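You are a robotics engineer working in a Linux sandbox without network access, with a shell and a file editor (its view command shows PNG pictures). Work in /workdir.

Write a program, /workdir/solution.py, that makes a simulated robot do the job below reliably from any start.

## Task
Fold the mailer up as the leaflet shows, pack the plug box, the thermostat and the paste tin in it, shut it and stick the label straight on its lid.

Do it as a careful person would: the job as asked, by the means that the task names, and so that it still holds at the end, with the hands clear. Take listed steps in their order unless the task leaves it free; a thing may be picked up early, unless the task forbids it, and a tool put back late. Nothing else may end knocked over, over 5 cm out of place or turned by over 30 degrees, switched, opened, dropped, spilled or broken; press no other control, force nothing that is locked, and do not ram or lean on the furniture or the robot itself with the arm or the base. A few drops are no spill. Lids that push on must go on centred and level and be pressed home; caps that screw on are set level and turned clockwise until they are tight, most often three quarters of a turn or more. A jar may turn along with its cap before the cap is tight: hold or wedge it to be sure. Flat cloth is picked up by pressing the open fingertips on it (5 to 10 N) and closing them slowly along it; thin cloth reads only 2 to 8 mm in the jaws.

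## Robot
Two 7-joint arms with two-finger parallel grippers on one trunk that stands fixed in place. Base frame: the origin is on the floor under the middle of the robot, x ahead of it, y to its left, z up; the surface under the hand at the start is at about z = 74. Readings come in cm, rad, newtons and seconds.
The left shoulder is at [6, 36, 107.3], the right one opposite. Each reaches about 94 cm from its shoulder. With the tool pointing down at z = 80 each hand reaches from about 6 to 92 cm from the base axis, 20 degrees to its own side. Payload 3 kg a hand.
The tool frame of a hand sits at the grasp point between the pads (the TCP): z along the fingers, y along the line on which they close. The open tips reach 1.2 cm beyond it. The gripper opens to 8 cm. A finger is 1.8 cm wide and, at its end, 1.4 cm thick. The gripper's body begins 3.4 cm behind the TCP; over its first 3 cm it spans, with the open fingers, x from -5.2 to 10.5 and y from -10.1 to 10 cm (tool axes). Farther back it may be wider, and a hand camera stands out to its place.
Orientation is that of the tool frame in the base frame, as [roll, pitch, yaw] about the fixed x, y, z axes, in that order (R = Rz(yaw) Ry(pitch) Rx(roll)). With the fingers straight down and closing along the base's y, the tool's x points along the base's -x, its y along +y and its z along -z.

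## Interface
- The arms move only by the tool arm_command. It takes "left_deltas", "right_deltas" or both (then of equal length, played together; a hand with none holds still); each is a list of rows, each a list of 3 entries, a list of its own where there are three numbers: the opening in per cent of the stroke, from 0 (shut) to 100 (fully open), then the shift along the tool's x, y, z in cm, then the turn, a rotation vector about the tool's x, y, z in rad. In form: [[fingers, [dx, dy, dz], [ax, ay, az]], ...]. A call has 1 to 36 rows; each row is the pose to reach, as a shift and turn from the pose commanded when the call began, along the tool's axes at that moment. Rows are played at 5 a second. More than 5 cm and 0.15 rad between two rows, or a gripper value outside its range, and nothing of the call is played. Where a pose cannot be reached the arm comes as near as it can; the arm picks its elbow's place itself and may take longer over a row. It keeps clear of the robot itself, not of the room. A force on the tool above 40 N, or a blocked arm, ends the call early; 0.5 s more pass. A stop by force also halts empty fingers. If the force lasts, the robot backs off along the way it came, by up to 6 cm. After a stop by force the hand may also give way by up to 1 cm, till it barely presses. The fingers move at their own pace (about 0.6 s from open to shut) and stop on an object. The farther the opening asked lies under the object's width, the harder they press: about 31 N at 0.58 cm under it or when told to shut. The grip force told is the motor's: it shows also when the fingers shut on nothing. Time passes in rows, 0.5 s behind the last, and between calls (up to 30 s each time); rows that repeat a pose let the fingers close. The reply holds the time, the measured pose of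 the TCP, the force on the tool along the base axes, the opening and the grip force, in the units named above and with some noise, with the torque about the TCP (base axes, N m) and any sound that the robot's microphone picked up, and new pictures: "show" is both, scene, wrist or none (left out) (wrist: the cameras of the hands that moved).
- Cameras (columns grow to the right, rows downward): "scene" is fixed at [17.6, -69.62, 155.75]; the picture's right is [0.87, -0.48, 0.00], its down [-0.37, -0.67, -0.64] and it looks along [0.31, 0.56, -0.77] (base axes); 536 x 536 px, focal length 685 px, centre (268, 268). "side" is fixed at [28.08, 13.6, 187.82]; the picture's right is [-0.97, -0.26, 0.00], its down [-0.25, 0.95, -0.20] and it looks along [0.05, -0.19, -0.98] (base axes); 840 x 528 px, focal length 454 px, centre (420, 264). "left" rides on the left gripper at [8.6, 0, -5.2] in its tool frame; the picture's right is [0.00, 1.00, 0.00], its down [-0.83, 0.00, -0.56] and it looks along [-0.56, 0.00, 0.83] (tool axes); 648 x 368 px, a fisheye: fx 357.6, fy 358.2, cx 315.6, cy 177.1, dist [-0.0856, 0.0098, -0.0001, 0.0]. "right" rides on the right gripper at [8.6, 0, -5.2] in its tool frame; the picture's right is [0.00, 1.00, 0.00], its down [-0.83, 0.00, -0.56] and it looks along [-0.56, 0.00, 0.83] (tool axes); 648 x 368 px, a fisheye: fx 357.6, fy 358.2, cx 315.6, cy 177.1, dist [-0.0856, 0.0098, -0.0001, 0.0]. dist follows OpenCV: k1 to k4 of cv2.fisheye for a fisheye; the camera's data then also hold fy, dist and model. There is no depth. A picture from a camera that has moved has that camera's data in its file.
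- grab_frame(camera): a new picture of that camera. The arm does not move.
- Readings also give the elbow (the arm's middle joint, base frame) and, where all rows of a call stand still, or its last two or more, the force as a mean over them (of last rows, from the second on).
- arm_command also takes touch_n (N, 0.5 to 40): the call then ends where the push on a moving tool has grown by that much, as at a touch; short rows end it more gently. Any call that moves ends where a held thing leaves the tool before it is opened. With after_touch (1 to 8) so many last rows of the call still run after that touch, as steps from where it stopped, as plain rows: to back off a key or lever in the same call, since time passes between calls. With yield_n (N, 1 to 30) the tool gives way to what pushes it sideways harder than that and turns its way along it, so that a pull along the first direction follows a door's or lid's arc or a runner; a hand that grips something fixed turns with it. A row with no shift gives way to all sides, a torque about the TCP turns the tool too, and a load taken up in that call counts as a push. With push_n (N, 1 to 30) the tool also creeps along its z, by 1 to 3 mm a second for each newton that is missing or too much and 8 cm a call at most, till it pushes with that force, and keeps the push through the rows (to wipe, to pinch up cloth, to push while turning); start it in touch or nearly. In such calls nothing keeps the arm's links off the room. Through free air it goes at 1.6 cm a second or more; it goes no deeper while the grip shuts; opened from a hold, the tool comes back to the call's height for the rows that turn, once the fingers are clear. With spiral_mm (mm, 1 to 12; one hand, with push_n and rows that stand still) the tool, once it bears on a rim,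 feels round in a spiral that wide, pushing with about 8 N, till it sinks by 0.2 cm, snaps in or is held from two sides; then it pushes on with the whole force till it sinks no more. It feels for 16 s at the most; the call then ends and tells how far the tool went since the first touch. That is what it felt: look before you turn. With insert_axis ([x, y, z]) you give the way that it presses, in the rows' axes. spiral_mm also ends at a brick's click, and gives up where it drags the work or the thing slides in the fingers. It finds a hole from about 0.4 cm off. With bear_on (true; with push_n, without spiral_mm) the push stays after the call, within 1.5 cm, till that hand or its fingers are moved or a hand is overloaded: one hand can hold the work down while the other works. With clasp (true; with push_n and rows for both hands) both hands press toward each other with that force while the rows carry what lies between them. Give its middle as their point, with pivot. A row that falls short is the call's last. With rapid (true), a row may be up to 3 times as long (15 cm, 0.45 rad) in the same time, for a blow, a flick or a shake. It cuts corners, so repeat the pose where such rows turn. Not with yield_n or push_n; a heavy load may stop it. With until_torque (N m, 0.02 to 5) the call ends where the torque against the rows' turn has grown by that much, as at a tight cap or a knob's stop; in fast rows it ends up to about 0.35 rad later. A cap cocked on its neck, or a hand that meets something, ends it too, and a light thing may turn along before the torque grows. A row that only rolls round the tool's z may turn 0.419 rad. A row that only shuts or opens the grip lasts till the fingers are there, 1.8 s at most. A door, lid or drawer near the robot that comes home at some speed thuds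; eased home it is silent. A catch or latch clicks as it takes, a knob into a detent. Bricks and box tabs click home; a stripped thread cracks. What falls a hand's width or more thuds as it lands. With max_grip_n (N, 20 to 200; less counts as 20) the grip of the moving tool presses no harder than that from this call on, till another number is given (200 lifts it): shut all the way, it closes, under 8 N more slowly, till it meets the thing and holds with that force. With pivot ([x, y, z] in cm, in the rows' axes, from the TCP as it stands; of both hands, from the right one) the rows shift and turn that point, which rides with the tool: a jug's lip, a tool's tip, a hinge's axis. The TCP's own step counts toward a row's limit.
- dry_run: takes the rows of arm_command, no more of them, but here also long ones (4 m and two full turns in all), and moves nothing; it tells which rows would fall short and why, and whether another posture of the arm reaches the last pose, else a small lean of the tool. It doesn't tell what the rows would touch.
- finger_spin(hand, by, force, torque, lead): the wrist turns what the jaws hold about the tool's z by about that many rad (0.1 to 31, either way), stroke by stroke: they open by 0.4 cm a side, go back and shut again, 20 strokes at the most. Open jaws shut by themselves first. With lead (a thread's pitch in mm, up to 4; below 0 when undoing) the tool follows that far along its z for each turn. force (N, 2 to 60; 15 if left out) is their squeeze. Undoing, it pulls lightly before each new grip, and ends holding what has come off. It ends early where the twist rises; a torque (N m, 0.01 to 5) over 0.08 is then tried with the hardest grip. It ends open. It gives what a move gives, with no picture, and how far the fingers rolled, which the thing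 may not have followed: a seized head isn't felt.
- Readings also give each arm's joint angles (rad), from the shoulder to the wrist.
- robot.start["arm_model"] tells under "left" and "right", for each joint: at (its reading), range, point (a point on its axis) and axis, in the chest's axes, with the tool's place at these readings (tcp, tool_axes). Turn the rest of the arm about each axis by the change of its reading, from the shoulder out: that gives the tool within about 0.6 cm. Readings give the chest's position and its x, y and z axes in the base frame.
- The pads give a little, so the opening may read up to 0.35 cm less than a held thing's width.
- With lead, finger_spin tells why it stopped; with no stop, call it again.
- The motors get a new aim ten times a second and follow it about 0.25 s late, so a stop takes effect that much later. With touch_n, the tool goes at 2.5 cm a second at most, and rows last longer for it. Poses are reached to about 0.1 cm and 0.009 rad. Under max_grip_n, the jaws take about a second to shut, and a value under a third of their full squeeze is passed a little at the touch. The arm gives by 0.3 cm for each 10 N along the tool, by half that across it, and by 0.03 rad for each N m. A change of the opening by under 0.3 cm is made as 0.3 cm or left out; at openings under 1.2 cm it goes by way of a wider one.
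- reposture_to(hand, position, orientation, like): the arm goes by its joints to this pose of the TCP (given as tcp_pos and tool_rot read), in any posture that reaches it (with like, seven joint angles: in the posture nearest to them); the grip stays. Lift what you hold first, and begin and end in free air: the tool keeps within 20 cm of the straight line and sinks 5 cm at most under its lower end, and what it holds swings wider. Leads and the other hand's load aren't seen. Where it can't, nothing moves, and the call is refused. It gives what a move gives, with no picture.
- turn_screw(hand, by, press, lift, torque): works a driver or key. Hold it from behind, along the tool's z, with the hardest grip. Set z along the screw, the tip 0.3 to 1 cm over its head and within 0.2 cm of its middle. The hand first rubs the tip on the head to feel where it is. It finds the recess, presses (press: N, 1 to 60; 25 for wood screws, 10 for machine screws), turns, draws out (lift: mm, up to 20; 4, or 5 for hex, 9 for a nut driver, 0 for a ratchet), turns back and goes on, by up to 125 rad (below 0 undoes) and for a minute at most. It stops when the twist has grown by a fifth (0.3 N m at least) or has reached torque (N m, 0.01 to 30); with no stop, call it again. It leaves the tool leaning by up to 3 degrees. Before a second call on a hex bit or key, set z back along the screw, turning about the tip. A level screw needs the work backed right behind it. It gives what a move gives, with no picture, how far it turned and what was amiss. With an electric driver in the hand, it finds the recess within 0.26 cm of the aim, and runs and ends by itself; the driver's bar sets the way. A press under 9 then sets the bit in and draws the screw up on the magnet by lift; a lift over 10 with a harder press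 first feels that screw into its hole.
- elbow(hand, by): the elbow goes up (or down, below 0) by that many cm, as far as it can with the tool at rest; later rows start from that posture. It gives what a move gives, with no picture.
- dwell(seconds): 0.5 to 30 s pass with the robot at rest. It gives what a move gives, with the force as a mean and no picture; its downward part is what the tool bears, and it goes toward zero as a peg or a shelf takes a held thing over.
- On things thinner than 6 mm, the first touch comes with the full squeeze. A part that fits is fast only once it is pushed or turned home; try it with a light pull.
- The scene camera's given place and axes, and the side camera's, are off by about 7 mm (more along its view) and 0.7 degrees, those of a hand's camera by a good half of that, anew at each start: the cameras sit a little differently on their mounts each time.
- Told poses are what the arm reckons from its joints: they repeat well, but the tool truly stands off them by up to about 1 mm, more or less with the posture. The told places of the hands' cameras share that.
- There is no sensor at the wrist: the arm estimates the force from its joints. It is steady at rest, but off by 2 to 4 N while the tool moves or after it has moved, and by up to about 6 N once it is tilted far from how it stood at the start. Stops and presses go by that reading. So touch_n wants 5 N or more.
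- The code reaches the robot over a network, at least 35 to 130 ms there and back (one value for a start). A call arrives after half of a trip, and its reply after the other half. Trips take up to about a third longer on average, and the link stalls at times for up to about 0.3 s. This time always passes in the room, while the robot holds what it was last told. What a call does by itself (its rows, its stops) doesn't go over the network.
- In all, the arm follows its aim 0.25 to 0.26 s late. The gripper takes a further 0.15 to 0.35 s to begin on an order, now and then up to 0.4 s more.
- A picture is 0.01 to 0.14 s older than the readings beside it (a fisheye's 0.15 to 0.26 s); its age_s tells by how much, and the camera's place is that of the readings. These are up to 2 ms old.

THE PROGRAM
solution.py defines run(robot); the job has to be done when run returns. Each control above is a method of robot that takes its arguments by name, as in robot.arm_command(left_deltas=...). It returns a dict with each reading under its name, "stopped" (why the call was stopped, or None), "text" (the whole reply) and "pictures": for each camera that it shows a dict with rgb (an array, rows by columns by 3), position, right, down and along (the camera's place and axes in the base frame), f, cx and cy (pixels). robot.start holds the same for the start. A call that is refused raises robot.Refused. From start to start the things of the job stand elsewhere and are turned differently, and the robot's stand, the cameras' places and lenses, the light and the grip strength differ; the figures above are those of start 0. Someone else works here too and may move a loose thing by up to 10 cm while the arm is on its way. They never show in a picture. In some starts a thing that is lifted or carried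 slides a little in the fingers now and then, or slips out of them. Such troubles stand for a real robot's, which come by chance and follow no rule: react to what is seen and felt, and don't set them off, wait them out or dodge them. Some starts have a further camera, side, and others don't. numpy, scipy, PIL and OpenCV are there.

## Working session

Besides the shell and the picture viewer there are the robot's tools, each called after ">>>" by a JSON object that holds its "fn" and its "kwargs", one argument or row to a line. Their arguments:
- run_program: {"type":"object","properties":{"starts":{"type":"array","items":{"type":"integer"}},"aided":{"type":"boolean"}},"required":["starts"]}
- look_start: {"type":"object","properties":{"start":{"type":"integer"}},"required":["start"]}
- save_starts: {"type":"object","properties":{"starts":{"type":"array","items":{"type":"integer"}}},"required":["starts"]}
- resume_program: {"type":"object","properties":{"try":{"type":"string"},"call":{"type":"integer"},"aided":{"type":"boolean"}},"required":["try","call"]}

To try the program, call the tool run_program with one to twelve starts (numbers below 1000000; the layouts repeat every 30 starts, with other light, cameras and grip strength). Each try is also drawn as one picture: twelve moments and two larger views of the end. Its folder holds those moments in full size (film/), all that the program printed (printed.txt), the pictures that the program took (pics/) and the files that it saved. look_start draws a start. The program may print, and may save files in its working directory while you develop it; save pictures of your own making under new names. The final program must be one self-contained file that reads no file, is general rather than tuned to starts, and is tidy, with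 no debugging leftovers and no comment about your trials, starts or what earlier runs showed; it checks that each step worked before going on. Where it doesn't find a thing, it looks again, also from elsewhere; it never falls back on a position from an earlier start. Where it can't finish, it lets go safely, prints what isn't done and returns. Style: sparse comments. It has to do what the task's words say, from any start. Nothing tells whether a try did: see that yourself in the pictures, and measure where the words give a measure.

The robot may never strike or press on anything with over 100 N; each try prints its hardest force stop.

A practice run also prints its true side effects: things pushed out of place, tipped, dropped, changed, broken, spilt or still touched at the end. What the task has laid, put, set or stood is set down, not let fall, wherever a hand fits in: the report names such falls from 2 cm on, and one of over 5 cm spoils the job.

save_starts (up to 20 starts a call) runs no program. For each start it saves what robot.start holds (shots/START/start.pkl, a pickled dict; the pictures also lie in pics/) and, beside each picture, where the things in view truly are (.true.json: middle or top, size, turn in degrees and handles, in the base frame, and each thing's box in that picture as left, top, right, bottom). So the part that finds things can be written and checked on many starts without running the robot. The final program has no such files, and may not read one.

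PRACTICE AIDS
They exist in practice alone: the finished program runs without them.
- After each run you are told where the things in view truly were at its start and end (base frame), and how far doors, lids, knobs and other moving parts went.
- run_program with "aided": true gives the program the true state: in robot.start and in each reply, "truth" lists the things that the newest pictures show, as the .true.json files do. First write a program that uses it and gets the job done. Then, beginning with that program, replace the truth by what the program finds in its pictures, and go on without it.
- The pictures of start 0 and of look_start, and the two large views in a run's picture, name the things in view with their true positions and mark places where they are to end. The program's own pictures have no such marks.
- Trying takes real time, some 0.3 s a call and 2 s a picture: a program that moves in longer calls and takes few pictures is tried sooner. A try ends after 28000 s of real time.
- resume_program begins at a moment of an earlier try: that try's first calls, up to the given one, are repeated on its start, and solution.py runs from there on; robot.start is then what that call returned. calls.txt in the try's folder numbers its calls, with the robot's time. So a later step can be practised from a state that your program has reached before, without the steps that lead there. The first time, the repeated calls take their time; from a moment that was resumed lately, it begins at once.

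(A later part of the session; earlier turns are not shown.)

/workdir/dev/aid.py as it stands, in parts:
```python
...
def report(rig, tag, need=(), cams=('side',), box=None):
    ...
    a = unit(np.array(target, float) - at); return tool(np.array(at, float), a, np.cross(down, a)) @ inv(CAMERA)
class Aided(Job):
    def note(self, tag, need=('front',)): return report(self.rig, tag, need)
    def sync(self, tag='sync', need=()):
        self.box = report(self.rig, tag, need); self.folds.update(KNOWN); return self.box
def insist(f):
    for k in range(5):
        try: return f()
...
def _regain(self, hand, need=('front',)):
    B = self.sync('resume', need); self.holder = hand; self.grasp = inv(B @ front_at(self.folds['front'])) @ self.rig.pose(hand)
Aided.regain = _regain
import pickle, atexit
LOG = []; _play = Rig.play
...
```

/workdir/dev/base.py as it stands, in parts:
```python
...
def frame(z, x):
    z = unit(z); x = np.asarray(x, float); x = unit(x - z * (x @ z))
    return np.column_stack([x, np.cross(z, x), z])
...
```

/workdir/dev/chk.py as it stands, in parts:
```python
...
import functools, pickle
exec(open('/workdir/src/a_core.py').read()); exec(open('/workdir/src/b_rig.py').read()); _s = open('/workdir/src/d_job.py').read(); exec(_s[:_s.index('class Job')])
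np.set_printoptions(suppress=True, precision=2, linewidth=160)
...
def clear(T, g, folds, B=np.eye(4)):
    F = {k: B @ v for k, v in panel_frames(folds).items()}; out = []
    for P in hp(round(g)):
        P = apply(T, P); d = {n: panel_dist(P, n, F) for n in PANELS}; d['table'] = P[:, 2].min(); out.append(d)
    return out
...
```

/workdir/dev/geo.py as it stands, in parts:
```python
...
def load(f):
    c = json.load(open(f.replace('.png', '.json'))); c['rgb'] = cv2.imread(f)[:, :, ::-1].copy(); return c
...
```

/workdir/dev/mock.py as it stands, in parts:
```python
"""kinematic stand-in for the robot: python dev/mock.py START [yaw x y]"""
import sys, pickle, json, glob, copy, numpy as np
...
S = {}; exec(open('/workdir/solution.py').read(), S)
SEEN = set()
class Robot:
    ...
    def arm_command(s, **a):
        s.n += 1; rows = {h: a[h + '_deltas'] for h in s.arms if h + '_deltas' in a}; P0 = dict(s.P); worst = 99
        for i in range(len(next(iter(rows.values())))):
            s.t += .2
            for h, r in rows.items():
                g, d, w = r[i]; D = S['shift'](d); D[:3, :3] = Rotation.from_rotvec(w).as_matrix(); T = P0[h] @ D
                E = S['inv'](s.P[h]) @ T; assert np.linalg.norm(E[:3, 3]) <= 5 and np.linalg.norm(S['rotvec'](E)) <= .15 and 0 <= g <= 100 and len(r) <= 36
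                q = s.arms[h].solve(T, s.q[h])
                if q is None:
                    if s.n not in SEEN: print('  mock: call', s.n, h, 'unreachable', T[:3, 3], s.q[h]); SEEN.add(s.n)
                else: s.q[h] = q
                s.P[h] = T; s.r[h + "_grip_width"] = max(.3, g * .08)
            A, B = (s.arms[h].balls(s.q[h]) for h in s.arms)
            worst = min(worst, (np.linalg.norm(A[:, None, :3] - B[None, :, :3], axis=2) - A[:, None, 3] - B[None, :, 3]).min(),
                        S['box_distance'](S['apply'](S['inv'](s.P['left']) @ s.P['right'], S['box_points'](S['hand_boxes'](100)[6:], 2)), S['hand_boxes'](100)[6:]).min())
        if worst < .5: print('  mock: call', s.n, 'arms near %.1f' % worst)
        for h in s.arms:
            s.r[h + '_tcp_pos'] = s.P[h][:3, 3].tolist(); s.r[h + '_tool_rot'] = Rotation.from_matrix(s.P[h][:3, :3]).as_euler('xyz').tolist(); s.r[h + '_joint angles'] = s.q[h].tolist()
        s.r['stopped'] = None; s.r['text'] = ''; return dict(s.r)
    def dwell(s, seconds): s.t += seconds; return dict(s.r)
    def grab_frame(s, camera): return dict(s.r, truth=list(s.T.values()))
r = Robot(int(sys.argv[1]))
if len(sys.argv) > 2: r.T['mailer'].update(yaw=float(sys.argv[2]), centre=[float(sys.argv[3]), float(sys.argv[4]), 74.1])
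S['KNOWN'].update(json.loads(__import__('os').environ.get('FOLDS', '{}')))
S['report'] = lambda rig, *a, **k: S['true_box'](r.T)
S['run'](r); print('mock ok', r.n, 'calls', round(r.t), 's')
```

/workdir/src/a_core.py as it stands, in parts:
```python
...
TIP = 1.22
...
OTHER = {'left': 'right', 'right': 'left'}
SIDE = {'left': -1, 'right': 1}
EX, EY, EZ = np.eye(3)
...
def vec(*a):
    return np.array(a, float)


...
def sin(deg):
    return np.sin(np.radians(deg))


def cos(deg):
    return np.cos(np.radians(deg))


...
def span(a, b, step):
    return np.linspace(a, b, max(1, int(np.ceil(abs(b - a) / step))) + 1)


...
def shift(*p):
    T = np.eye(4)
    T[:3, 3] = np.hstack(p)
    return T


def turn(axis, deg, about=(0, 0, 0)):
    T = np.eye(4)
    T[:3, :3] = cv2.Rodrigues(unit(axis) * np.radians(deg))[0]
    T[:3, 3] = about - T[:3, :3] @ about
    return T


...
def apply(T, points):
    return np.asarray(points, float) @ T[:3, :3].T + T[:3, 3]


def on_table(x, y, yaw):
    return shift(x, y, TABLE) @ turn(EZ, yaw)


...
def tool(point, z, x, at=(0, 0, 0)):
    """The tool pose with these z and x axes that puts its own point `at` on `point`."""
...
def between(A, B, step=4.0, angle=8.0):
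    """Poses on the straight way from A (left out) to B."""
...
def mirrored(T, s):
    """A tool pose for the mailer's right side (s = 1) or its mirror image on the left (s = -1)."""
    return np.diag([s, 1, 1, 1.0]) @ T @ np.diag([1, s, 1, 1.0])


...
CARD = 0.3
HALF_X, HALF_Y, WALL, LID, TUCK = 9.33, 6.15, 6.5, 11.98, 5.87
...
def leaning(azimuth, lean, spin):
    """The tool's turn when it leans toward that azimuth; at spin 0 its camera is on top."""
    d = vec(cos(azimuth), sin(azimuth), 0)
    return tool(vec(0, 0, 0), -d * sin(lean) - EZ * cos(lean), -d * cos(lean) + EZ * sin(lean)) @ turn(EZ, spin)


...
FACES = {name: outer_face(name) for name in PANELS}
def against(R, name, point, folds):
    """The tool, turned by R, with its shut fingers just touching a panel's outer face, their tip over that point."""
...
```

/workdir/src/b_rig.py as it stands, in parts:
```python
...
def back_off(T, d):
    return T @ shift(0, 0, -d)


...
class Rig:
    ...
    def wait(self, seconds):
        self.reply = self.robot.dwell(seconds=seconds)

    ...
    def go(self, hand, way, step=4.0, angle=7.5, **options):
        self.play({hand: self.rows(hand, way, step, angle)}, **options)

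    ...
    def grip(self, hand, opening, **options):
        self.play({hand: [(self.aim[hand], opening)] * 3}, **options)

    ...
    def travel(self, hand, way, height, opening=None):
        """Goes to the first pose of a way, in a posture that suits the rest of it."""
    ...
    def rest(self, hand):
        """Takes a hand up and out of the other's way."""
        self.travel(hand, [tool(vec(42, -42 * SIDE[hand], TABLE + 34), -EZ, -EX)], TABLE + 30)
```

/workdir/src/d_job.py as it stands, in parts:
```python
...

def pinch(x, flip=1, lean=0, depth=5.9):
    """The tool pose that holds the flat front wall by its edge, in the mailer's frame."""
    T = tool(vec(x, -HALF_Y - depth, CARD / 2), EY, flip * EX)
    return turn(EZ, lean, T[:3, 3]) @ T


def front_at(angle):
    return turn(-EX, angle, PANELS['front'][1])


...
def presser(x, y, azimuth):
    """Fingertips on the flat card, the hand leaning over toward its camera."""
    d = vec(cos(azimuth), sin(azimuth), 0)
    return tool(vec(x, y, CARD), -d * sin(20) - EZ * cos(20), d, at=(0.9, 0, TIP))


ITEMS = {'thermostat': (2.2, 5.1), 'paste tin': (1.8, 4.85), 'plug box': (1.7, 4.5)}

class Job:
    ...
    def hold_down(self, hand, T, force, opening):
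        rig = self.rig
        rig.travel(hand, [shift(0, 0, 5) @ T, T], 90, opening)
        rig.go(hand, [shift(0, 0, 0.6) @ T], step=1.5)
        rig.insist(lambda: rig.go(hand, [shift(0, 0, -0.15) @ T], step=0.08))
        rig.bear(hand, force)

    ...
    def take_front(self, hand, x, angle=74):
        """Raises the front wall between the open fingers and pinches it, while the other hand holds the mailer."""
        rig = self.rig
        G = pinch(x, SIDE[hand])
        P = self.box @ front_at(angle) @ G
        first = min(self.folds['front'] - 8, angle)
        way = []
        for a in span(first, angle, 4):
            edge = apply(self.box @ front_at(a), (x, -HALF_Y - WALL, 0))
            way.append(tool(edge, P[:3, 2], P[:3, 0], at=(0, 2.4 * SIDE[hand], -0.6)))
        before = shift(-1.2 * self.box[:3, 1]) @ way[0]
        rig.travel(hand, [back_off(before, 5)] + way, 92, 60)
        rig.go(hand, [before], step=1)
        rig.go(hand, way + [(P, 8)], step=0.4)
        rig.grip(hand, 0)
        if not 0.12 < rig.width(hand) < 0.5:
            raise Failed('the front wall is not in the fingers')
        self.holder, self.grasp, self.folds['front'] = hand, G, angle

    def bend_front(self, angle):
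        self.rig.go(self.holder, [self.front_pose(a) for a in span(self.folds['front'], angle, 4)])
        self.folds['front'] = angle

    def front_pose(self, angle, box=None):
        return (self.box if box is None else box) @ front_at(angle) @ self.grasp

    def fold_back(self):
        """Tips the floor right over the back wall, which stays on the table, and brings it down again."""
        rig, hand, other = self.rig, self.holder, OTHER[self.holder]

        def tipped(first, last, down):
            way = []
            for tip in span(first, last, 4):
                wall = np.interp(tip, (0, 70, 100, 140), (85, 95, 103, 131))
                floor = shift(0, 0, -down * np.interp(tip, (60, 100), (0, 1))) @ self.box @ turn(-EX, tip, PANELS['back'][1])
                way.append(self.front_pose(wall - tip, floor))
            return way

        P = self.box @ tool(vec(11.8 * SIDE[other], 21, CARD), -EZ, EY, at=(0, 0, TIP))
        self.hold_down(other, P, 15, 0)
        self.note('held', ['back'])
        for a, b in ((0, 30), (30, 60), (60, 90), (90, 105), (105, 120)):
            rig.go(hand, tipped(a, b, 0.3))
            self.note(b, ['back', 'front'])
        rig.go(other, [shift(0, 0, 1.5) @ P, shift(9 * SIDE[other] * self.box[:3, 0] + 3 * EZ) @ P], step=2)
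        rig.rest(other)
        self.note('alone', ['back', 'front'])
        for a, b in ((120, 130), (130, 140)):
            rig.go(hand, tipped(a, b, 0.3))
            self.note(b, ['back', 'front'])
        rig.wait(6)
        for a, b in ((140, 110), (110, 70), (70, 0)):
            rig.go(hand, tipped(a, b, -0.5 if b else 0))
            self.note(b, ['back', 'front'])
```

```bash
cd /workdir
python - <<'E'
s=open('src/d_job.py').read()
s=s[:s.index("    def fold_back(self):")]
s=s.replace('''ITEMS = {''','''def fork(x, y, z, lean, opening, finger=1):
    """Fingers side by side along x, leaning outward, with the end of the outer (1) or inner (-1) pad at that point."""
    return tool(vec(x, y, z), vec(-sin(lean), 0, -cos(lean)), -EY, at=(0, -finger * opening / 25, TIP)), opening


def scoop(hinge, length, y, angle, lean, opening, lap=1.3):
    """The fork with its outer pad under the edge of a panel that stands at this angle."""
    edge = vec(hinge, y, CARD / 2) + length * vec(cos(angle), 0, sin(angle)) + CARD / 2 * vec(sin(angle), 0, -cos(angle))
    along = max(angle, 90 - lean)
    return fork(*(edge - lap * vec(cos(along), 0, sin(along))), lean, opening)


ITEMS = {''')
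s+='''    def placed(self, hand, way):
        """A way given for the mailer's right side, on this hand's side of it in the base frame."""
        return [(self.box @ mirrored(T, SIDE[hand]), opening) for T, opening in way]

    def set_front(self):
        """Bends the front wall right over and holds it there, so that it stays nearly upright afterwards."""
        rig, hand, other = self.rig, self.holder, OTHER[self.holder]
        x = abs(self.grasp[0, 3])

        def pushing(angle):
            point = apply(front_at(angle), (x, -HALF_Y - 5.3, 0))
            return tool(point, -EZ, EX, at=(0, 1.2, TIP)), 30

        self.hold_down(other, self.box @ mirrored(presser(6, 2.5, 0), SIDE[other]), 20, 0)
        self.bend_front(90)
        rig.go(hand, self.placed(hand, [pushing(90)]), step=0.2)
        rig.go(hand, self.placed(hand, map(pushing, span(90, 143, 3))))
        self.note('over')
        rig.wait(8)
        rig.go(hand, self.placed(hand, map(pushing, span(143, 72, 6))))
        self.note('free')
        self.grasp, self.folds['front'] = pinch(7.4 * SIDE[hand], SIDE[hand]), 84
        rig.go(hand, [(self.front_pose(84), 20)], step=0.3)
        rig.grip(hand, 0)
        rig.rest(other)

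    def fold_front_ear(self, hand):
        rig, way = self.rig, []
        self.bend_front(90)
        for angle in span(-12, 139, 6):
            R = leaning(-10, np.interp(angle, (-12, 139), (20, 28)), np.interp(angle, (-12, 139), (-100, -90)))
            way.append((against(R, 'right front ear', (13.4, -10.3), {'front': 90, 'right front ear': angle}), 0))
        way = self.placed(hand, way)
        above = shift(0, 0, 7) @ way[0][0]
        rig.travel(hand, [above] + [T for T, _ in way], 92, 0)
        rig.go(hand, way, step=1)
        self.note('ear', [hand + ' front ear'])
        rig.wait(5)
        rig.go(hand, way[:-14:-1])
        rig.go(hand, [shift(0, 0, 7) @ rig.aim[hand]])
        self.folds[hand + ' front ear'] = 81

    def tilt(self, first, last):
        """Rolls the mailer about the floor's edge on the holder's side."""
        s = SIDE[self.holder]
        boxes = [self.box @ turn(s * EY, a, (s * HALF_X, 0, 0)) for a in span(first, last, 1)]
        self.rig.go(self.holder, [self.front_pose(self.folds['front'], box) for box in boxes])

    def scoop_up(self, hand, way, name):
        """Tilts the mailer, gets a finger under the edge at which the way begins, and goes along the way."""
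        rig, way = self.rig, self.placed(hand, way)
        outside = shift(3 * SIDE[hand] * self.box[:3, 0]) @ way[0][0]
        rig.travel(hand, [shift(0, 0, 6) @ outside, outside] + [T for T, _ in way], 92, 100)
        self.tilt(0, 8)
        self.note('tilted', [name])
        rig.go(hand, [outside], step=1.5)
        rig.go(hand, way[:1], step=0.6)
        self.tilt(8, 0)
        self.note('under', [name])
        rig.go(hand, way[:8], step=1)
        self.note('mid', [name])
        rig.go(hand, way[7:], step=1)
        self.note('up', [name])
        return way

    def fold_back_ear(self, hand):
        way = [scoop(9, 5.7, 9.4, a, np.interp(a, (50, 139), (40, 20)), np.interp(a, (50, 110), (100, 40)))
               for a in span(23, 140, 6)]
        way = self.scoop_up(hand, way, hand + ' back ear')
        self.rig.wait(5)
        self.rig.go(hand, way[:-14:-1])
        self.rig.go(hand, [shift(0, 0, 5) @ self.rig.aim[hand]])
        self.folds[hand + ' back ear'] = 81

    def lift_side(self, hand):
        way = [scoop(HALF_X, 13.57, 0, a, 40, 100) for a in span(9.5, 65, 5)]
        way = self.scoop_up(hand, way, hand + ' outer')
        self.rig.go(hand, way[:1:-1])
        self.rig.go(hand, [shift(2 * SIDE[hand] * self.box[:3, 0]) @ self.rig.aim[hand]])
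        self.folds[hand + ' outer'] = 25

    def change_hands(self):
        rig, old, new = self.rig, self.holder, OTHER[self.holder]
        self.bend_front(82)
        rig.grip(old, 30)
        rig.go(old, [back_off(rig.aim[old], 5)])
        rig.rest(old)
        self.holder, self.grasp = new, pinch(7.4 * SIDE[new], SIDE[new])
        P = self.front_pose(82)
        rig.travel(new, [back_off(P, 5), P], 92, 35)
        rig.go(new, [P], step=1)
        rig.grip(new, 0)

    def slide(self, box):
        self.rig.go(self.holder, [self.front_pose(self.folds['front'], B) for B in between(self.box, box, 1.5, 3)])
        self.box = box
'''
open('src/d_job.py','w').write(s)
m=open('dev/mock.py').read()
m=m.replace("            A, B = (s.arms","""                if i % 2 or i == len(r) - 1: s.check(h, T, g, notes)
            A, B = (s.arms""").replace("worst = 99\n","worst = 99; notes = {}\n").replace("        if worst < .5: print('  mock: call', s.n, 'arms near %.1f' % worst)","""        if worst < 2.5: notes['arms'] = worst
        if notes: print('  mock: call', s.n, [f.name for f in __import__('traceback').extract_stack() if f.filename == '<string>' and f.name not in ('play', '_logged', 'go', '<lambda>')][-2:], ' '.join('%s %.1f' % kv for kv in notes.items()))""")
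m=m.replace("    def dwell(","""    def check(s, h, T, g, notes):
        boxes = np.vstack([S['hand_boxes'](g), [((-4.2, -4.2, -29), (4.2, 4.2, -10.4))]]); d = {}
        corners = S['apply'](T, S['box_points'](boxes, 2.5)); d['table'] = S['apply'](T, S['box_points'](boxes[6:], 99))[:, 2].min() - 74
        d['tips'] = corners[:, 2].min() - 74 + .45
        f = s.T.get('label feeder')
        if f: d['feeder'] = S['box_distance'](S['apply'](S['inv'](S['on_table'](*f['centre'][:2], f['yaw'])), corners), np.array([((-6, -8.5, 0), (6, 6, 7.5))])).min() - 1
        J = S.get('JOB')
        if J:
            F = S['panel_frames'](J.folds)
            for n, P in FACES.items(): d[n] = S['box_distance'](S['apply'](S['inv'](T) @ J.box @ F[n], P), boxes[6:]).min()
        for k, v in d.items():
            if v < .5: notes[h[0] + ':' + k] = min(v, notes.get(h[0] + ':' + k, 9))
    def dwell(""").replace("SEEN = set()","SEEN = set(); FACES = {n: S['outer_face'](n, .8) + (0, 0, .15) for n in S['PANELS']}")
m=m.replace("S['report'] = lambda rig, *a, **k: S['true_box'](r.T)","""def report(rig, *a, **k):
    if getattr(r, 'synced', 0): S['KNOWN'].clear(); return S['JOB'].box
    r.synced = 1; return S['true_box'](r.T)
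S['report'] = report""")
m=m.replace("r = Robot(int(sys.argv[1]))","""r = Robot(int(sys.argv[1]))
if __import__('os').environ.get('FROM'):
    r.start = pickle.load(open(__import__('os').environ['FROM'], 'rb')); r.r = dict(r.start)
    for h in r.arms:
        r.q[h] = np.array(r.start[h + '_joint angles']); r.P[h] = S['shift'](r.start[h + '_tcp_pos']); r.P[h][:3, :3] = Rotation.from_euler('xyz', r.start[h + '_tool_rot']).as_matrix()""")
open('dev/mock.py','w').write(m)
a=open('dev/aid.py').read()
a=a.replace("class Aided(Job):\n","""class Aided(Job):
    def __init__(self, robot):
        global JOB
        JOB = self; Job.__init__(self, robot)
        if not hasattr(robot, 'arms'): __import__('pickle').dump({k: v for k, v in robot.start.items() if k != 'pictures'}, open('resume.pkl', 'wb'))
""")
a=a[:a.index('import pickle, atexit')]
open('dev/aid.py','w').write(a)
E
cat > dev/h1.py <<'E'

def run(robot):
    J = Aided(robot); rig = J.rig; J.regain('right')
    if hasattr(robot, 'arms'):
        J.grasp = pinch(6.5, 1); rig.travel('right', [J.front_pose(74)], 92, 0); rig.rest('left')
    J.slide(on_table(52, 8, -90)); J.sync('slid', ['front'])
    J.set_front(); J.sync('set', ['front'])
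    J.fold_front_ear('left'); J.sync('LFE', ['left front ear'])
    J.fold_back_ear('left'); J.sync('LBE', ['left back ear'])
    J.lift_side('left'); J.sync('LS', ['left outer'])
E
FOLDS='{"front":74}' ./mk h1 15 -108 51 10; python dev/mock.py 15 -108 51 10 2>&1 | tail -3
```

```text
  mock: call 5 ['set_front', 'hold_down'] l:front -0.0 l:left front ear 0.2
  mock: call 6 ['hold_down', 'insist'] l:front -0.2 l:left front ear -0.0
  mock: call 7 ['insist', 'push'] l:front -0.2 l:left front ear -0.0
  mock: call 8 ['set_front', 'bend_front'] arms 0.3
  mock: call 9 ['run', 'set_front'] arms 0.0
  mock: call 10 ['run', 'set_front'] arms -0.1
  mock: call 11 ['run', 'set_front'] arms -0.1
  mock: call 12 ['run', 'set_front'] arms 0.8
  mock: call 13 ['set_front', 'grip'] arms 2.0
  mock: call 14 ['travel', 'relax'] l:front -0.3 l:left front ear 0.3 arms 2.1
  mock: call 15 ['rest', 'travel'] arms 2.4
  mock: call 18 ['run', 'fold_front_ear'] arms 2.4
  mock: call 19 ['run', 'fold_front_ear'] arms 2.4
  mock: call 27 ['fold_back_ear', 'scoop_up'] arms 2.5
  mock: call 28 ['run', 'fold_back_ear'] arms 2.5
mock ok 38 calls 94 s
  mock: call 27 ['fold_back_ear', 'scoop_up'] arms 2.5
  mock: call 28 ['run', 'fold_back_ear'] arms 2.5
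mock ok 38 calls 99 s
```

```bash
cd /workdir; for p in "8.6, 3, 70" "8.6, 3.5, 60" "8.6, 3, 80"; do sed -i "s/mirrored(presser([^)]*), SIDE\[other\])/mirrored(presser($p), SIDE[other])/" src/d_job.py; echo $p; FOLDS='{"front":74}' ./mk h1 15 -108 51 10; done
```

```text
8.6, 3, 70
  mock: call 9 ['set_front', 'bend_front'] arms 1.7
  mock: call 10 ['run', 'set_front'] arms 1.4
  mock: call 11 ['run', 'set_front'] arms 0.7
  mock: call 12 ['run', 'set_front'] arms 0.7
  mock: call 13 ['run', 'set_front'] arms 2.4
  mock: call 20 ['run', 'fold_front_ear'] arms 2.4
  mock: call 21 ['run', 'fold_front_ear'] arms 2.4
  mock: call 29 ['fold_back_ear', 'scoop_up'] arms 2.5
  mock: call 30 ['run', 'fold_back_ear'] arms 2.5
mock ok 40 calls 98 s
8.6, 3.5, 60
  mock: call 10 ['run', 'set_front'] arms 2.2
  mock: call 11 ['run', 'set_front'] arms 1.5
  mock: call 12 ['run', 'set_front'] arms 1.5
  mock: call 20 ['run', 'fold_front_ear'] arms 2.4
  mock: call 21 ['run', 'fold_front_ear'] arms 2.4
  mock: call 29 ['fold_back_ear', 'scoop_up'] arms 2.5
  mock: call 30 ['run', 'fold_back_ear'] arms 2.5
mock ok 40 calls 97 s
8.6, 3, 80
  mock: call 9 ['set_front', 'bend_front'] arms 0.9
  mock: call 10 ['run', 'set_front'] arms 0.7
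  mock: call 11 ['run', 'set_front'] arms 0.1
  mock: call 12 ['run', 'set_front'] arms 0.1
  mock: call 13 ['run', 'set_front'] arms 1.6
  mock: call 20 ['run', 'fold_front_ear'] arms 2.4
  mock: call 21 ['run', 'fold_front_ear'] arms 2.4
  mock: call 29 ['fold_back_ear', 'scoop_up'] arms 2.5
  mock: call 30 ['run', 'fold_back_ear'] arms 2.5
mock ok 40 calls 98 s
```

```bash
cd /workdir; python - <<'E'
import re
s=open('src/d_job.py').read()
a=s.index('def pinch('); b=s.index('def front_at')
s=s[:a]+'''def pinch(hand, x=7.4, lean=10):
    """The tool pose that holds the flat front wall by its edge, in the mailer's frame."""
    return mirrored(tool(vec(x, -HALF_Y - 5.9, CARD / 2), vec(-sin(lean), cos(lean), 0), EX), SIDE[hand])


'''+s[b:]
s=s.replace('pinch(x, SIDE[hand])','pinch(hand, x, 0)').replace('pinch(7.4 * SIDE[hand], SIDE[hand])','pinch(hand)').replace('pinch(7.4 * SIDE[new], SIDE[new])','pinch(new)')
s=s.replace('return tool(point, -EZ, EX, at=(0, 1.2, TIP)), 30','return tool(point, vec(-sin(10), 0, -cos(10)), EX, at=(0, 1.2, TIP)), 30')
s=re.sub(r'mirrored\(presser\([^)]*\), SIDE\[other\]\)','mirrored(presser(8.6, 3.5, 60), SIDE[other])',s)
s=s.replace("""        self.hold_down(other, self.box @ mirrored(presser(8.6, 3.5, 60), SIDE[other]), 20, 0)
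        self.bend_front(90)
""","""        self.bend_front(90)
        self.hold_down(other, self.box @ mirrored(presser(8.6, 3.5, 60), SIDE[other]), 20, 0)
""")
open('src/d_job.py','w').write(s)
E
sed -i "s/pinch(6.5, 1)/pinch('right', 6.5, 0)/" dev/h1.py; FOLDS='{"front":74}' ./mk h1 15 -108 51 10
```

```text
  mock: call 6 ['hold_down', 'travel'] arms 2.4
mock ok 40 calls 97 s
```

>>> {"fn": "resume_program", "kwargs": {
  "try": "040_start15",
  "call": 70,
  "aided": true
}}

```text
start 15: the program crashed; ended at 159 s after 6 calls; force stops 1, the hardest at 40 N; side effects: order box front is still touched; picture: runs/049_start15/film.png
truly, at the start (base frame, cm): mailer middle [54.0, -5.3, 74.1], turned -83.0 degrees; plug box middle [47.8, 32.7, 74.9], turned -22.0 degrees; mailer inside top [54.4, -5.3, 74.3], turned -83.0 degrees; thermostat middle [82.0, 23.6, 76.2], turned 160.0 degrees; paste tin middle [58.5, 25.8, 75.2], turned 167.0 degrees; label middle [64.7, -35.7, 81.5], turned -121.0 degrees; label feeder middle [66.9, -37.0, 77.7], turned -121.0 degrees; mailer left inner wall middle [51.6, 14.3, 74.1], turned to 0.0 degrees (shut 90.0, open 0.0); mailer right inner wall middle [56.4, -24.9, 74.1], turned to 0.0 degrees (shut 90.0, open 0.0); mailer right wall top middle [56.0, -21.4, 74.1], turned to 0.0 degrees (shut 90.0, open 0.0); mailer right outer wall middle [55.5, -17.8, 74.1], turned to 0.0 degrees (shut 90.0, open 0.0); mailer right back ear middle [64.6, -15.9, 74.1], turned to 0.0 degrees (shut 90.0, open 0.0); mailer left wall top middle [52.1, 10.8, 74.1], turned to 0.0 degrees (shut 90.0, open 0.0); mailer left outer wall middle [52.5, 7.2, 74.1], turned to 0.0 degrees (shut 90.0, open 0.0); mailer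 right front ear middle [46.2, -18.1, 74.1], turned to -0.0 degrees (shut 90.0, open 0.0); mailer right lid wing middle [73.9, -13.6, 74.1], turned to 0.0 degrees (shut 90.0, open 0.0)
truly, at the end (base frame, cm): mailer middle [54.9, 8.2, 74.2], turned -102.0 degrees; plug box middle [46.0, 54.0, 74.9], turned 0.0 degrees; mailer inside top [55.3, 8.1, 74.3], turned -102.0 degrees; thermostat middle [66.0, 54.0, 76.2], turned 160.0 degrees; paste tin middle [57.0, 54.0, 75.2], turned 167.0 degrees; label middle [64.7, -35.7, 81.5], turned -121.0 degrees; mailer right front ear middle [43.8, -1.5, 75.7], turned to -0.0 degrees (shut 90.0, open 0.0); mailer front wall middle [46.1, 10.0, 75.7], turned to 29.1 degrees (shut 90.0, open 0.0); mailer right outer wall middle [52.4, -4.2, 74.2], turned to 0.1 degrees (shut 90.0, open 0.0); mailer right wall top middle [51.6, -7.7, 74.2], turned to -0.1 degrees (shut 90.0, open 0.0); mailer right inner wall middle [50.9, -11.1, 74.2], turned to -0.0 degrees (shut 90.0, open 0.0); mailer left front ear middle [48.6, 21.5, 75.7], turned to -0.0 degrees (shut 90.0, open 0.0); mailer right back ear middle [61.6, -5.2, 74.2], turned to 0.1 degrees (shut 90.0, open 0.0); mailer back wall middle [64.1, 6.3, 74.2], turned to -0.4 degrees (shut 90.0, open 0.0); mailer left outer wall middle [57.5, 20.5, 74.2], turned to 0.0 degrees (shut 90.0, open 0.0); mailer left wall top middle [58.2, 24.0, 74.2], turned to 0.1 degrees (shut 90.0, open 0.0)
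truly, parts that move: mailer left inner wall turns from 90 (shut) to 0 (open) degrees: 0 at the start, 0 to 0 on the way, 0 at the end; mailer right inner wall turns from 90 (shut) to 0 (open) degrees: 0 at the start, 0 to 0 on the way, -0 at the end; mailer right wall top turns from 90 (shut) to 0 (open) degrees: 0 at the start, -0.1 to 0 on the way, -0.1 at the end; mailer right outer wall turns from 90 (shut) to 0 (open) degrees: 0 at the start, 0 to 0.3 on the way, 0.1 at the end; mailer right back ear turns from 90 (shut) to 0 (open) degrees: 0 at the start, 0 to 0.3 on the way, 0.1 at the end; mailer left wall top turns from 90 (shut) to 0 (open) degrees: 0 at the start, 0 to 0.1 on the way, 0.1 at the end; mailer left outer wall turns from 90 (shut) to 0 (open) degrees: 0 at the start, 0 to 0 on the way, 0 at the end; mailer right front ear turns from 90 (shut) to 0 (open) degrees: -0 at the start, -0 to -0 on the way, -0 at the end
resume: box [51.2 10. ] -108.1 z0.05 t1 |front=83 | r [ 6.48 -6.67  5.97] F[ 0 -2  4] w0.28
slid: box [55.2  7.9] -99.8 z0.05 t0 |front=42 | r [ 8.  -8.8  6. ] F[-1 -3  1] w0.00
Traceback (most recent call last):
  File "solution.py", line 745, in run
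    J.set_front(); J.sync('set', ['front'])
    ~~~~~~~~~~~^^
  File "solution.py", line 602, in set_front
    self.bend_front(90)
    ~~~~~~~~~~~~~~~^^^^
  File "solution.py", line 583, in bend_front
    self.rig.go(self.holder, [self.front_pose(a) for a in span(self.folds['front'], angle, 4)])
    ~~~~~~~~~~~^^^^^^^^^^^^^^^^^^^^^^^^^^^^^^^^^^^^^^^^^^^^^^^^^^^^^^^^^^^^^^^^^^^^^^^^^^^^^^^^
  File "solution.py", line 367, in go
    self.play({hand: self.rows(hand, way, step, angle)}, **options)
    ~~~~~~~~~^^^^^^^^^^^^^^^^^^^^^^^^^^^^^^^^^^^^^^^^^^^^^^^^^^^^^^
  File "solution.py", line 354, in play
    raise Stopped(self.reply['stopped'] or short)
<run_path>.Stopped: stopped in row 8 (right hand): the force on the tool passed its limit at 40 N (the readings are from after the stop); the commanded pose is now the measured one
```

```bash
cd /workdir; tail -n +66 runs/049*/calls.txt; ls runs/049*/film runs/049*/pics; tail -n 12 runs/040*/printed.txt | cut -c1-200; sed -n '/^def run/,$p' runs/040*/solution.py
```

```text
66 141.6 s arm_command
67 144.0 s arm_command
68 145.6 s arm_command
69 149.3 s arm_command
70 149.4 s grab_frame
71 149.5 s grab_frame
72 152.5 s arm_command
73 154.7 s arm_command
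74 156.9 s arm_command
75 157.0 s grab_frame
76 159.0 s arm_command
runs/049_start15/film:
00_149s.png
01_149s.png
02_149s.png
03_159s.png
04_159s.png
05_159s.png
06_159s.png
07_159s.png
08_159s.png
09_159s.png
10_159s.png
11_159s.png

runs/049_start15/pics:
095_side.json
095_side.png
096_side.json
096_side.png
100_side.json
100_side.png
  File "solution.py", line 432, in hold_down
    rig.go(hand, [shift(0, 0, 0.6) @ T], step=1.5)
    ~~~~~~^^^^^^^^^^^^^^^^^^^^^^^^^^^^^^^^^^^^^^^^
  File "solution.py", line 331, in go
    self.play({hand: self.rows(hand, way, step, angle)}, **options)
    ~~~~~~~~~^^^^^^^^^^^^^^^^^^^^^^^^^^^^^^^^^^^^^^^^^^^^^^^^^^^^^^
  File "solution.py", line 610, in _logged
    q0 = {h: self.joints(h) for h in rows}; T0 = dict(self.aim); _play(self, rows, **o)
                                                                 ~~~~~^^^^^^^^^^^^^^^^^
  File "solution.py", line 318, in play
    raise Stopped(self.reply['stopped'] or short)
<run_path>.Stopped: stopped in row 3 (left hand): the force on the tool passed its limit at 40 N (the readings are from after the stop); the commanded pose is now the measured one
def run(robot):
    J = Aided(robot); rig = J.rig; B = J.sync(); x = 2.8; H = B @ shift(0, -HALF_Y, 0)
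    rig.travel('right', [H @ lifter(x, -7.1, 4, 0, 1)], 90, 0)
    J.hold_down('left', B @ presser(-2, 3, 120), 25, 100); print(rig.reply['text'][:300], list(rig.reply))
    J.raise_flap('right', H, WALL, x, 1); B = J.sync()
    J.take_front('right', 6.5, 72); J.note('pinch'); print(rig.joints('right'))
    rig.go('left', [shift(0, 0, 8) @ rig.aim['left']]); rig.rest('left'); J.bend_front(85)
    for h in HANDS: print('offset', h, rig.pose(h)[:3, 3] - rig.aim[h][:3, 3])
    C = on_table(51, 10, -108)
    rig.go('right', [shift(0, 0, .5) @ J.front_pose(85), shift(0, 0, .5) @ J.front_pose(85, C), J.front_pose(85, C)], step=1.5, angle=4); J.box = C; J.note('slid')
    J.fold_back()
```

View /workdir/runs/049_start15/film.png

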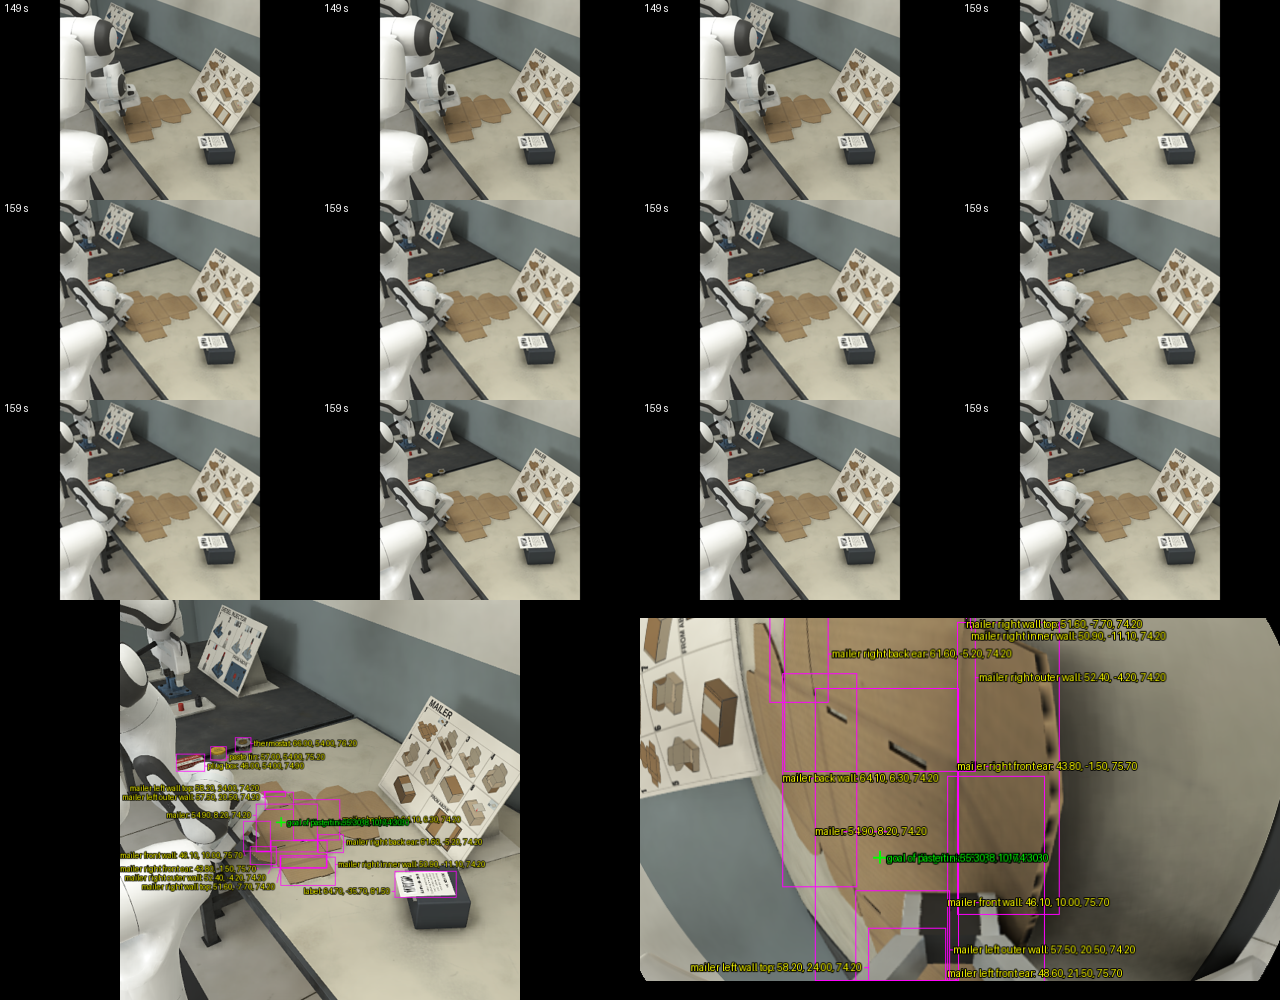

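```bash
cd /workdir; python - <<'E'
s=open('src/d_job.py').read()
s=s.replace("""        self.rig.go(self.holder, [self.front_pose(self.folds['front'], B) for B in between(self.box, box, 1.5, 3)])
""","""        way = [shift(0, 0, 0.5) @ B for B in [self.box] + between(self.box, box, 1.5, 3)] + [box]
        self.rig.go(self.holder, [self.front_pose(self.folds['front'], B) for B in way])
""")
open('src/d_job.py','w').write(s)
a=open('dev/aid.py').read()
a=a.replace("self.holder = hand; self.grasp","self.rig.opening[hand] = 0; self.holder = hand; self.grasp")
open('dev/aid.py','w').write(a)
E
FOLDS='{"front":83}' ./mk h1 15 -108 51 10
```

```text
  mock: call 6 ['hold_down', 'travel'] arms 2.4
mock ok 40 calls 97 s
```

>>> {"fn": "resume_program", "kwargs": {
  "try": "040_start15",
  "call": 70,
  "aided": true
}}

```text
start 15: the program ran to its end; ended at 275 s after 60 calls; force stops 0; side effects: order box front is still touched; picture: runs/050_start15/film.png
truly, at the start (base frame, cm): mailer middle [54.0, -5.3, 74.1], turned -83.0 degrees; plug box middle [47.8, 32.7, 74.9], turned -22.0 degrees; mailer inside top [54.4, -5.3, 74.3], turned -83.0 degrees; thermostat middle [82.0, 23.6, 76.2], turned 160.0 degrees; paste tin middle [58.5, 25.8, 75.2], turned 167.0 degrees; label middle [64.7, -35.7, 81.5], turned -121.0 degrees; label feeder middle [66.9, -37.0, 77.7], turned -121.0 degrees; mailer left inner wall middle [51.6, 14.3, 74.1], turned to 0.0 degrees (shut 90.0, open 0.0); mailer right inner wall middle [56.4, -24.9, 74.1], turned to 0.0 degrees (shut 90.0, open 0.0); mailer right wall top middle [56.0, -21.4, 74.1], turned to 0.0 degrees (shut 90.0, open 0.0); mailer right outer wall middle [55.5, -17.8, 74.1], turned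 to 0.0 degrees (shut 90.0, open 0.0); mailer right back ear middle [64.6, -15.9, 74.1], turned to 0.0 degrees (shut 90.0, open 0.0); mailer left wall top middle [52.1, 10.8, 74.1], turned to 0.0 degrees (shut 90.0, open 0.0); mailer left outer wall middle [52.5, 7.2, 74.1], turned to 0.0 degrees (shut 90.0, open 0.0); mailer right front ear middle [46.2, -18.1, 74.1], turned to -0.0 degrees (shut 90.0, open 0.0); mailer right lid wing middle [73.9, -13.6, 74.1], turned to 0.0 degrees (shut 90.0, open 0.0)
truly, at the end (base frame, cm): mailer middle [52.1, 6.0, 74.2], turned -90.0 degrees; plug box middle [46.0, 54.0, 74.9], turned 0.0 degrees; mailer inside top [52.5, 6.0, 74.3], turned -90.0 degrees; thermostat middle [66.0, 54.0, 76.2], turned 160.0 degrees; paste tin middle [57.0, 54.0, 75.2], turned 167.0 degrees; label middle [64.7, -35.7, 81.5], turned -121.0 degrees; mailer right front ear middle [45.8, -5.8, 77.3], turned to -1.2 degrees (shut 90.0, open 0.0); mailer left inner wall middle [52.2, 25.7, 74.2], turned to -0.0 degrees (shut 90.0, open 0.0); mailer front wall middle [45.9, 6.0, 77.4], turned to 89.6 degrees (shut 90.0, open 0.0); mailer left wall top middle [52.2, 22.1, 74.2], turned to -0.0 degrees (shut 90.0, open 0.0); mailer right outer wall middle [52.1, -6.6, 74.2], turned to 0.5 degrees (shut 90.0, open 0.0); mailer left outer wall middle [52.1, 18.6, 74.2], turned to 0.1 degrees (shut 90.0, open 0.0); mailer right wall top middle [52.1, -10.2, 74.2], turned to 0.6 degrees (shut 90.0, open 0.0); mailer left front ear middle [48.7, 15.5, 77.3], turned to 78.4 degrees (shut 90.0, open 0.0); mailer left back ear middle [61.4, 17.7, 74.2], turned to 0.4 degrees (shut 90.0, open 0.0); mailer right inner wall middle [52.1, -13.8, 74.3], turned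 to -0.0 degrees (shut 90.0, open 0.0)
truly, parts that move: mailer left inner wall turns from 90 (shut) to 0 (open) degrees: 0 at the start, 0 to 0 on the way, -0 at the end; mailer right inner wall turns from 90 (shut) to 0 (open) degrees: 0 at the start, 0 to 0 on the way, -0 at the end; mailer right wall top turns from 90 (shut) to 0 (open) degrees: 0 at the start, 0 to 0.6 on the way, 0.6 at the end; mailer right outer wall turns from 90 (shut) to 0 (open) degrees: 0 at the start, 0 to 2.4 on the way, 0.5 at the end; mailer right back ear turns from 90 (shut) to 0 (open) degrees: 0 at the start, 0 to 2.1 on the way, 1.3 at the end; mailer left wall top turns from 90 (shut) to 0 (open) degrees: 0 at the start, 0 to 0 on the way, -0 at the end; mailer left outer wall turns from 90 (shut) to 0 (open) degrees: 0 at the start, 0 to 0.3 on the way, 0.1 at the end; mailer right front ear turns from 90 (shut) to 0 (open) degrees: -0 at the start, -1.8 to -0 on the way, -1.2 at the end
resume: box [51.2 10. ] -108.1 z0.05 t1 |front=83 | r [ 6.48 -6.67  5.97] F[ 0 -2  4] w0.28
slid: box [52.  8.] -90.0 z0.05 t1 |front=83 | r [ 6.52 -6.83  5.98] F[-3  0  1] w0.28
over: box [52.6  7.7] -87.1 z-0.05 t0 |front=135 | l [-8.46  3.16  1.68] F[ 3 -4 20] w0.00 | r [ 6.33 -1.74  4.85] F[ 0 -3  7] w2.48
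free: box [52.6  7.7] -87.1 z-0.05 t0 |front=80 | l [-8.47  3.18  1.68] F[ 2 -3 20] w0.00 | r [ 6.09 -7.62  6.36] F[-1 -1  1] w2.44
set: box [52.1  7.5] -90.0 z0.05 t0 |front=84 | r [ 6.9  -6.86  6.14] F[-3 -1  5] w0.28
ear: box [52.2  6.9] -90.0 z0.05 t0 |front=90 LFE=134 | l [-7.9  -2.28  5.47] F[ 0  2 -2] w0.00 | r [ 6.83 -6.21  6.19] F[-1 -1  5] w0.28
LFE: box [52.1  7. ] -90.0 z0.05 t0 |front=90 LFE=78 | l [-13.03  -2.67  12.42] F[ 1  0 -2] w0.00 | r [ 6.9  -6.15  6.18] F[-1 -1  6] w0.28
tilted: box [52.1  5.9] -90.0 z0.45 t3 |front=90 LBE=0 RO=2 | l [-15.28   9.44  10.75] F[ 3 -1 -3] w7.94 | r [ 7.16 -6.16  6.3 ] F[-3  1  4] w0.28
under: box [52.2  6.4] -90.0 z-0.05 t0 |front=90 LFE=78 LBE=0 | l [-11.82   9.3    4.77] F[ 2  0 -2] w7.94 | r [ 6.86 -6.2   6.15] F[ 1 -2  7] w0.28
mid: box [52.2  6.4] -90.0 z-0.05 t0 |front=90 LFE=78 LBE=0 | l [-9.69  9.34  7.09] F[ 1  0 -2] w6.85 | r [ 6.83 -6.21  6.15] F[ 0 -2  6] w0.28
up: box [52.2  6.5] -90.0 z-0.05 t0 |front=90 LFE=78 LBE=0 | l [-5.12  9.31  4.85] F[ 2  0 -2] w3.14 | r [ 6.89 -6.19  6.18] F[ 0 -2  7] w0.28
LBE: box [52.1  6.5] -90.0 z0.05 t0 |front=90 LFE=78 LBE=0 | l [-9.28  9.41 12.15] F[ 2 -1 -2] w6.46 | r [ 6.9  -6.14  6.18] F[-2  0  5] w0.28
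tilted: box [52.   5.5] -90.0 z0.45 t3 |front=89 LFE=78 LO=0 RBE=2 RO=2 | l [-23.61   0.06  10.81] F[ 2  0 -2] w7.98 | r [ 7.25 -6.15  6.27] F[-4 -1  4] w0.28
under: box [52.1  5.9] -90.0 z-0.05 t0 |front=90 LFE=78 LO=0 | l [-20.27  -0.06   4.81] F[ 0  0 -2] w7.98 | r [ 6.8  -6.2   6.12] F[-1 -2  8] w0.28
mid: box [52.1  5.9] -90.0 z-0.05 t0 |front=90 LFE=78 LO=0 | l [-17.03   0.02  11.69] F[ 0  0 -3] w7.98 | r [ 6.8  -6.19  6.11] F[-1 -1  8] w0.28
up: box [52.1  5.9] -90.0 z-0.05 t0 |front=90 LFE=78 LO=0 | l [-13.01   0.06  14.77] F[ 2  0 -3] w7.98 | r [ 6.8  -6.2   6.11] F[-2 -1  7] w0.28
LS: box [52.1  6. ] -90.0 z0.05 t0 |front=90 LFE=78 LO=0 | l [-21.63   0.02   6.95] F[ 2  0 -4] w7.98 | r [ 6.89 -6.21  6.11] F[ 0 -2  9] w0.28
```

```bash
cd /workdir; for r in 036 037 038 039 040; do echo "== $r"; grep -E '^(27|47|70|24|44|pinch|insist)' runs/${r}_*/printed.txt | cut -c1-170 | head -12; done; cat runs/050*/calls.txt | tail -62 | awk '{printf "%s:%s:%s ", $1,$2,substr($4,1,1)}'
```

```text
== 036
== 037
70: box [54.5 -5.4] -82.0 z-0.05 t0 |front=1 | l [-1.78  2.51  1.7 ] F[ 2  2 17] w7.94 | r [  2.54 -10.31   5.75] F[ 0 -1  1] w0.00
== 038
== 039
== 040
27: box [54.3 -5.4] -82.5 z-0.05 t0 |front=2 | l [-1.71  2.69  1.7 ] F[ 0 -3 24] w7.98 | r [  2.6  -11.67   4.  ] F[-2 -1  0] w0.00
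27: box [54.4 -5.4] -82.5 z-0.05 t0 |front=27 | l [-1.72  2.64  1.69] F[ 1 -2 25] w7.98 | r [  2.55 -13.2    3.97] F[ 0 -8  0] w0.00
47: box [54.4 -5.4] -82.5 z-0.05 t0 |front=48 | l [-1.74  2.64  1.69] F[ 1 -1 25] w7.98 | r [  2.49 -11.89   4.98] F[ 0 -8  3] w0.00
70: box [54.4 -5.4] -82.5 z-0.05 t0 |front=72 | l [-1.74  2.65  1.69] F[ 1 -1 26] w7.98 | r [ 2.5  -9.56  5.69] F[ 0 -5  1] w0.00
pinch: box [54.4 -5.4] -82.5 z-0.05 t0 |front=72 | l [-1.73  2.65  1.69] F[ 1 -1 25] w7.98 | r [ 6.52 -7.85  5.59] F[-2 -5  0] w0.28
69:149.3:a 70:149.4:g 71:149.5:g 72:152.5:a 73:154.7:a 74:157.4:a 75:157.5:g 76:158.7:a 77:162.7:a 78:165.9:a 79:167.1:a 80:169.7:a 81:172.3:a 82:174.3:a 83:178.7:a 84:178.8:g 85:187.4:d 86:190.6:a 87:190.6:g 88:191.8:a 89:193.4:a 90:194.6:a 91:199.4:a 92:202.3:a 93:202.3:g 94:203.6:a 95:207.3:a 96:214.5:a 97:214.6:g 98:220.4:d 99:223.5:a 100:224.5:a 101:224.6:g 102:228.8:a 103:231.2:a 104:231.3:g 105:232.7:a 106:234.2:a 107:236.6:a 108:236.7:g 109:239.4:a 110:239.5:g 111:242.9:a 112:242.9:g 113:248.5:d 114:251.7:a 115:252.7:a 116:252.8:g 117:257.2:a 118:259.6:a 119:259.6:g 120:261.0:a 121:262.6:a 122:265.0:a 123:265.1:g 124:268.6:a 125:268.7:g 126:270.9:a 127:271.0:g 128:273.8:a 129:274.6:a 130:274.7:g 
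```

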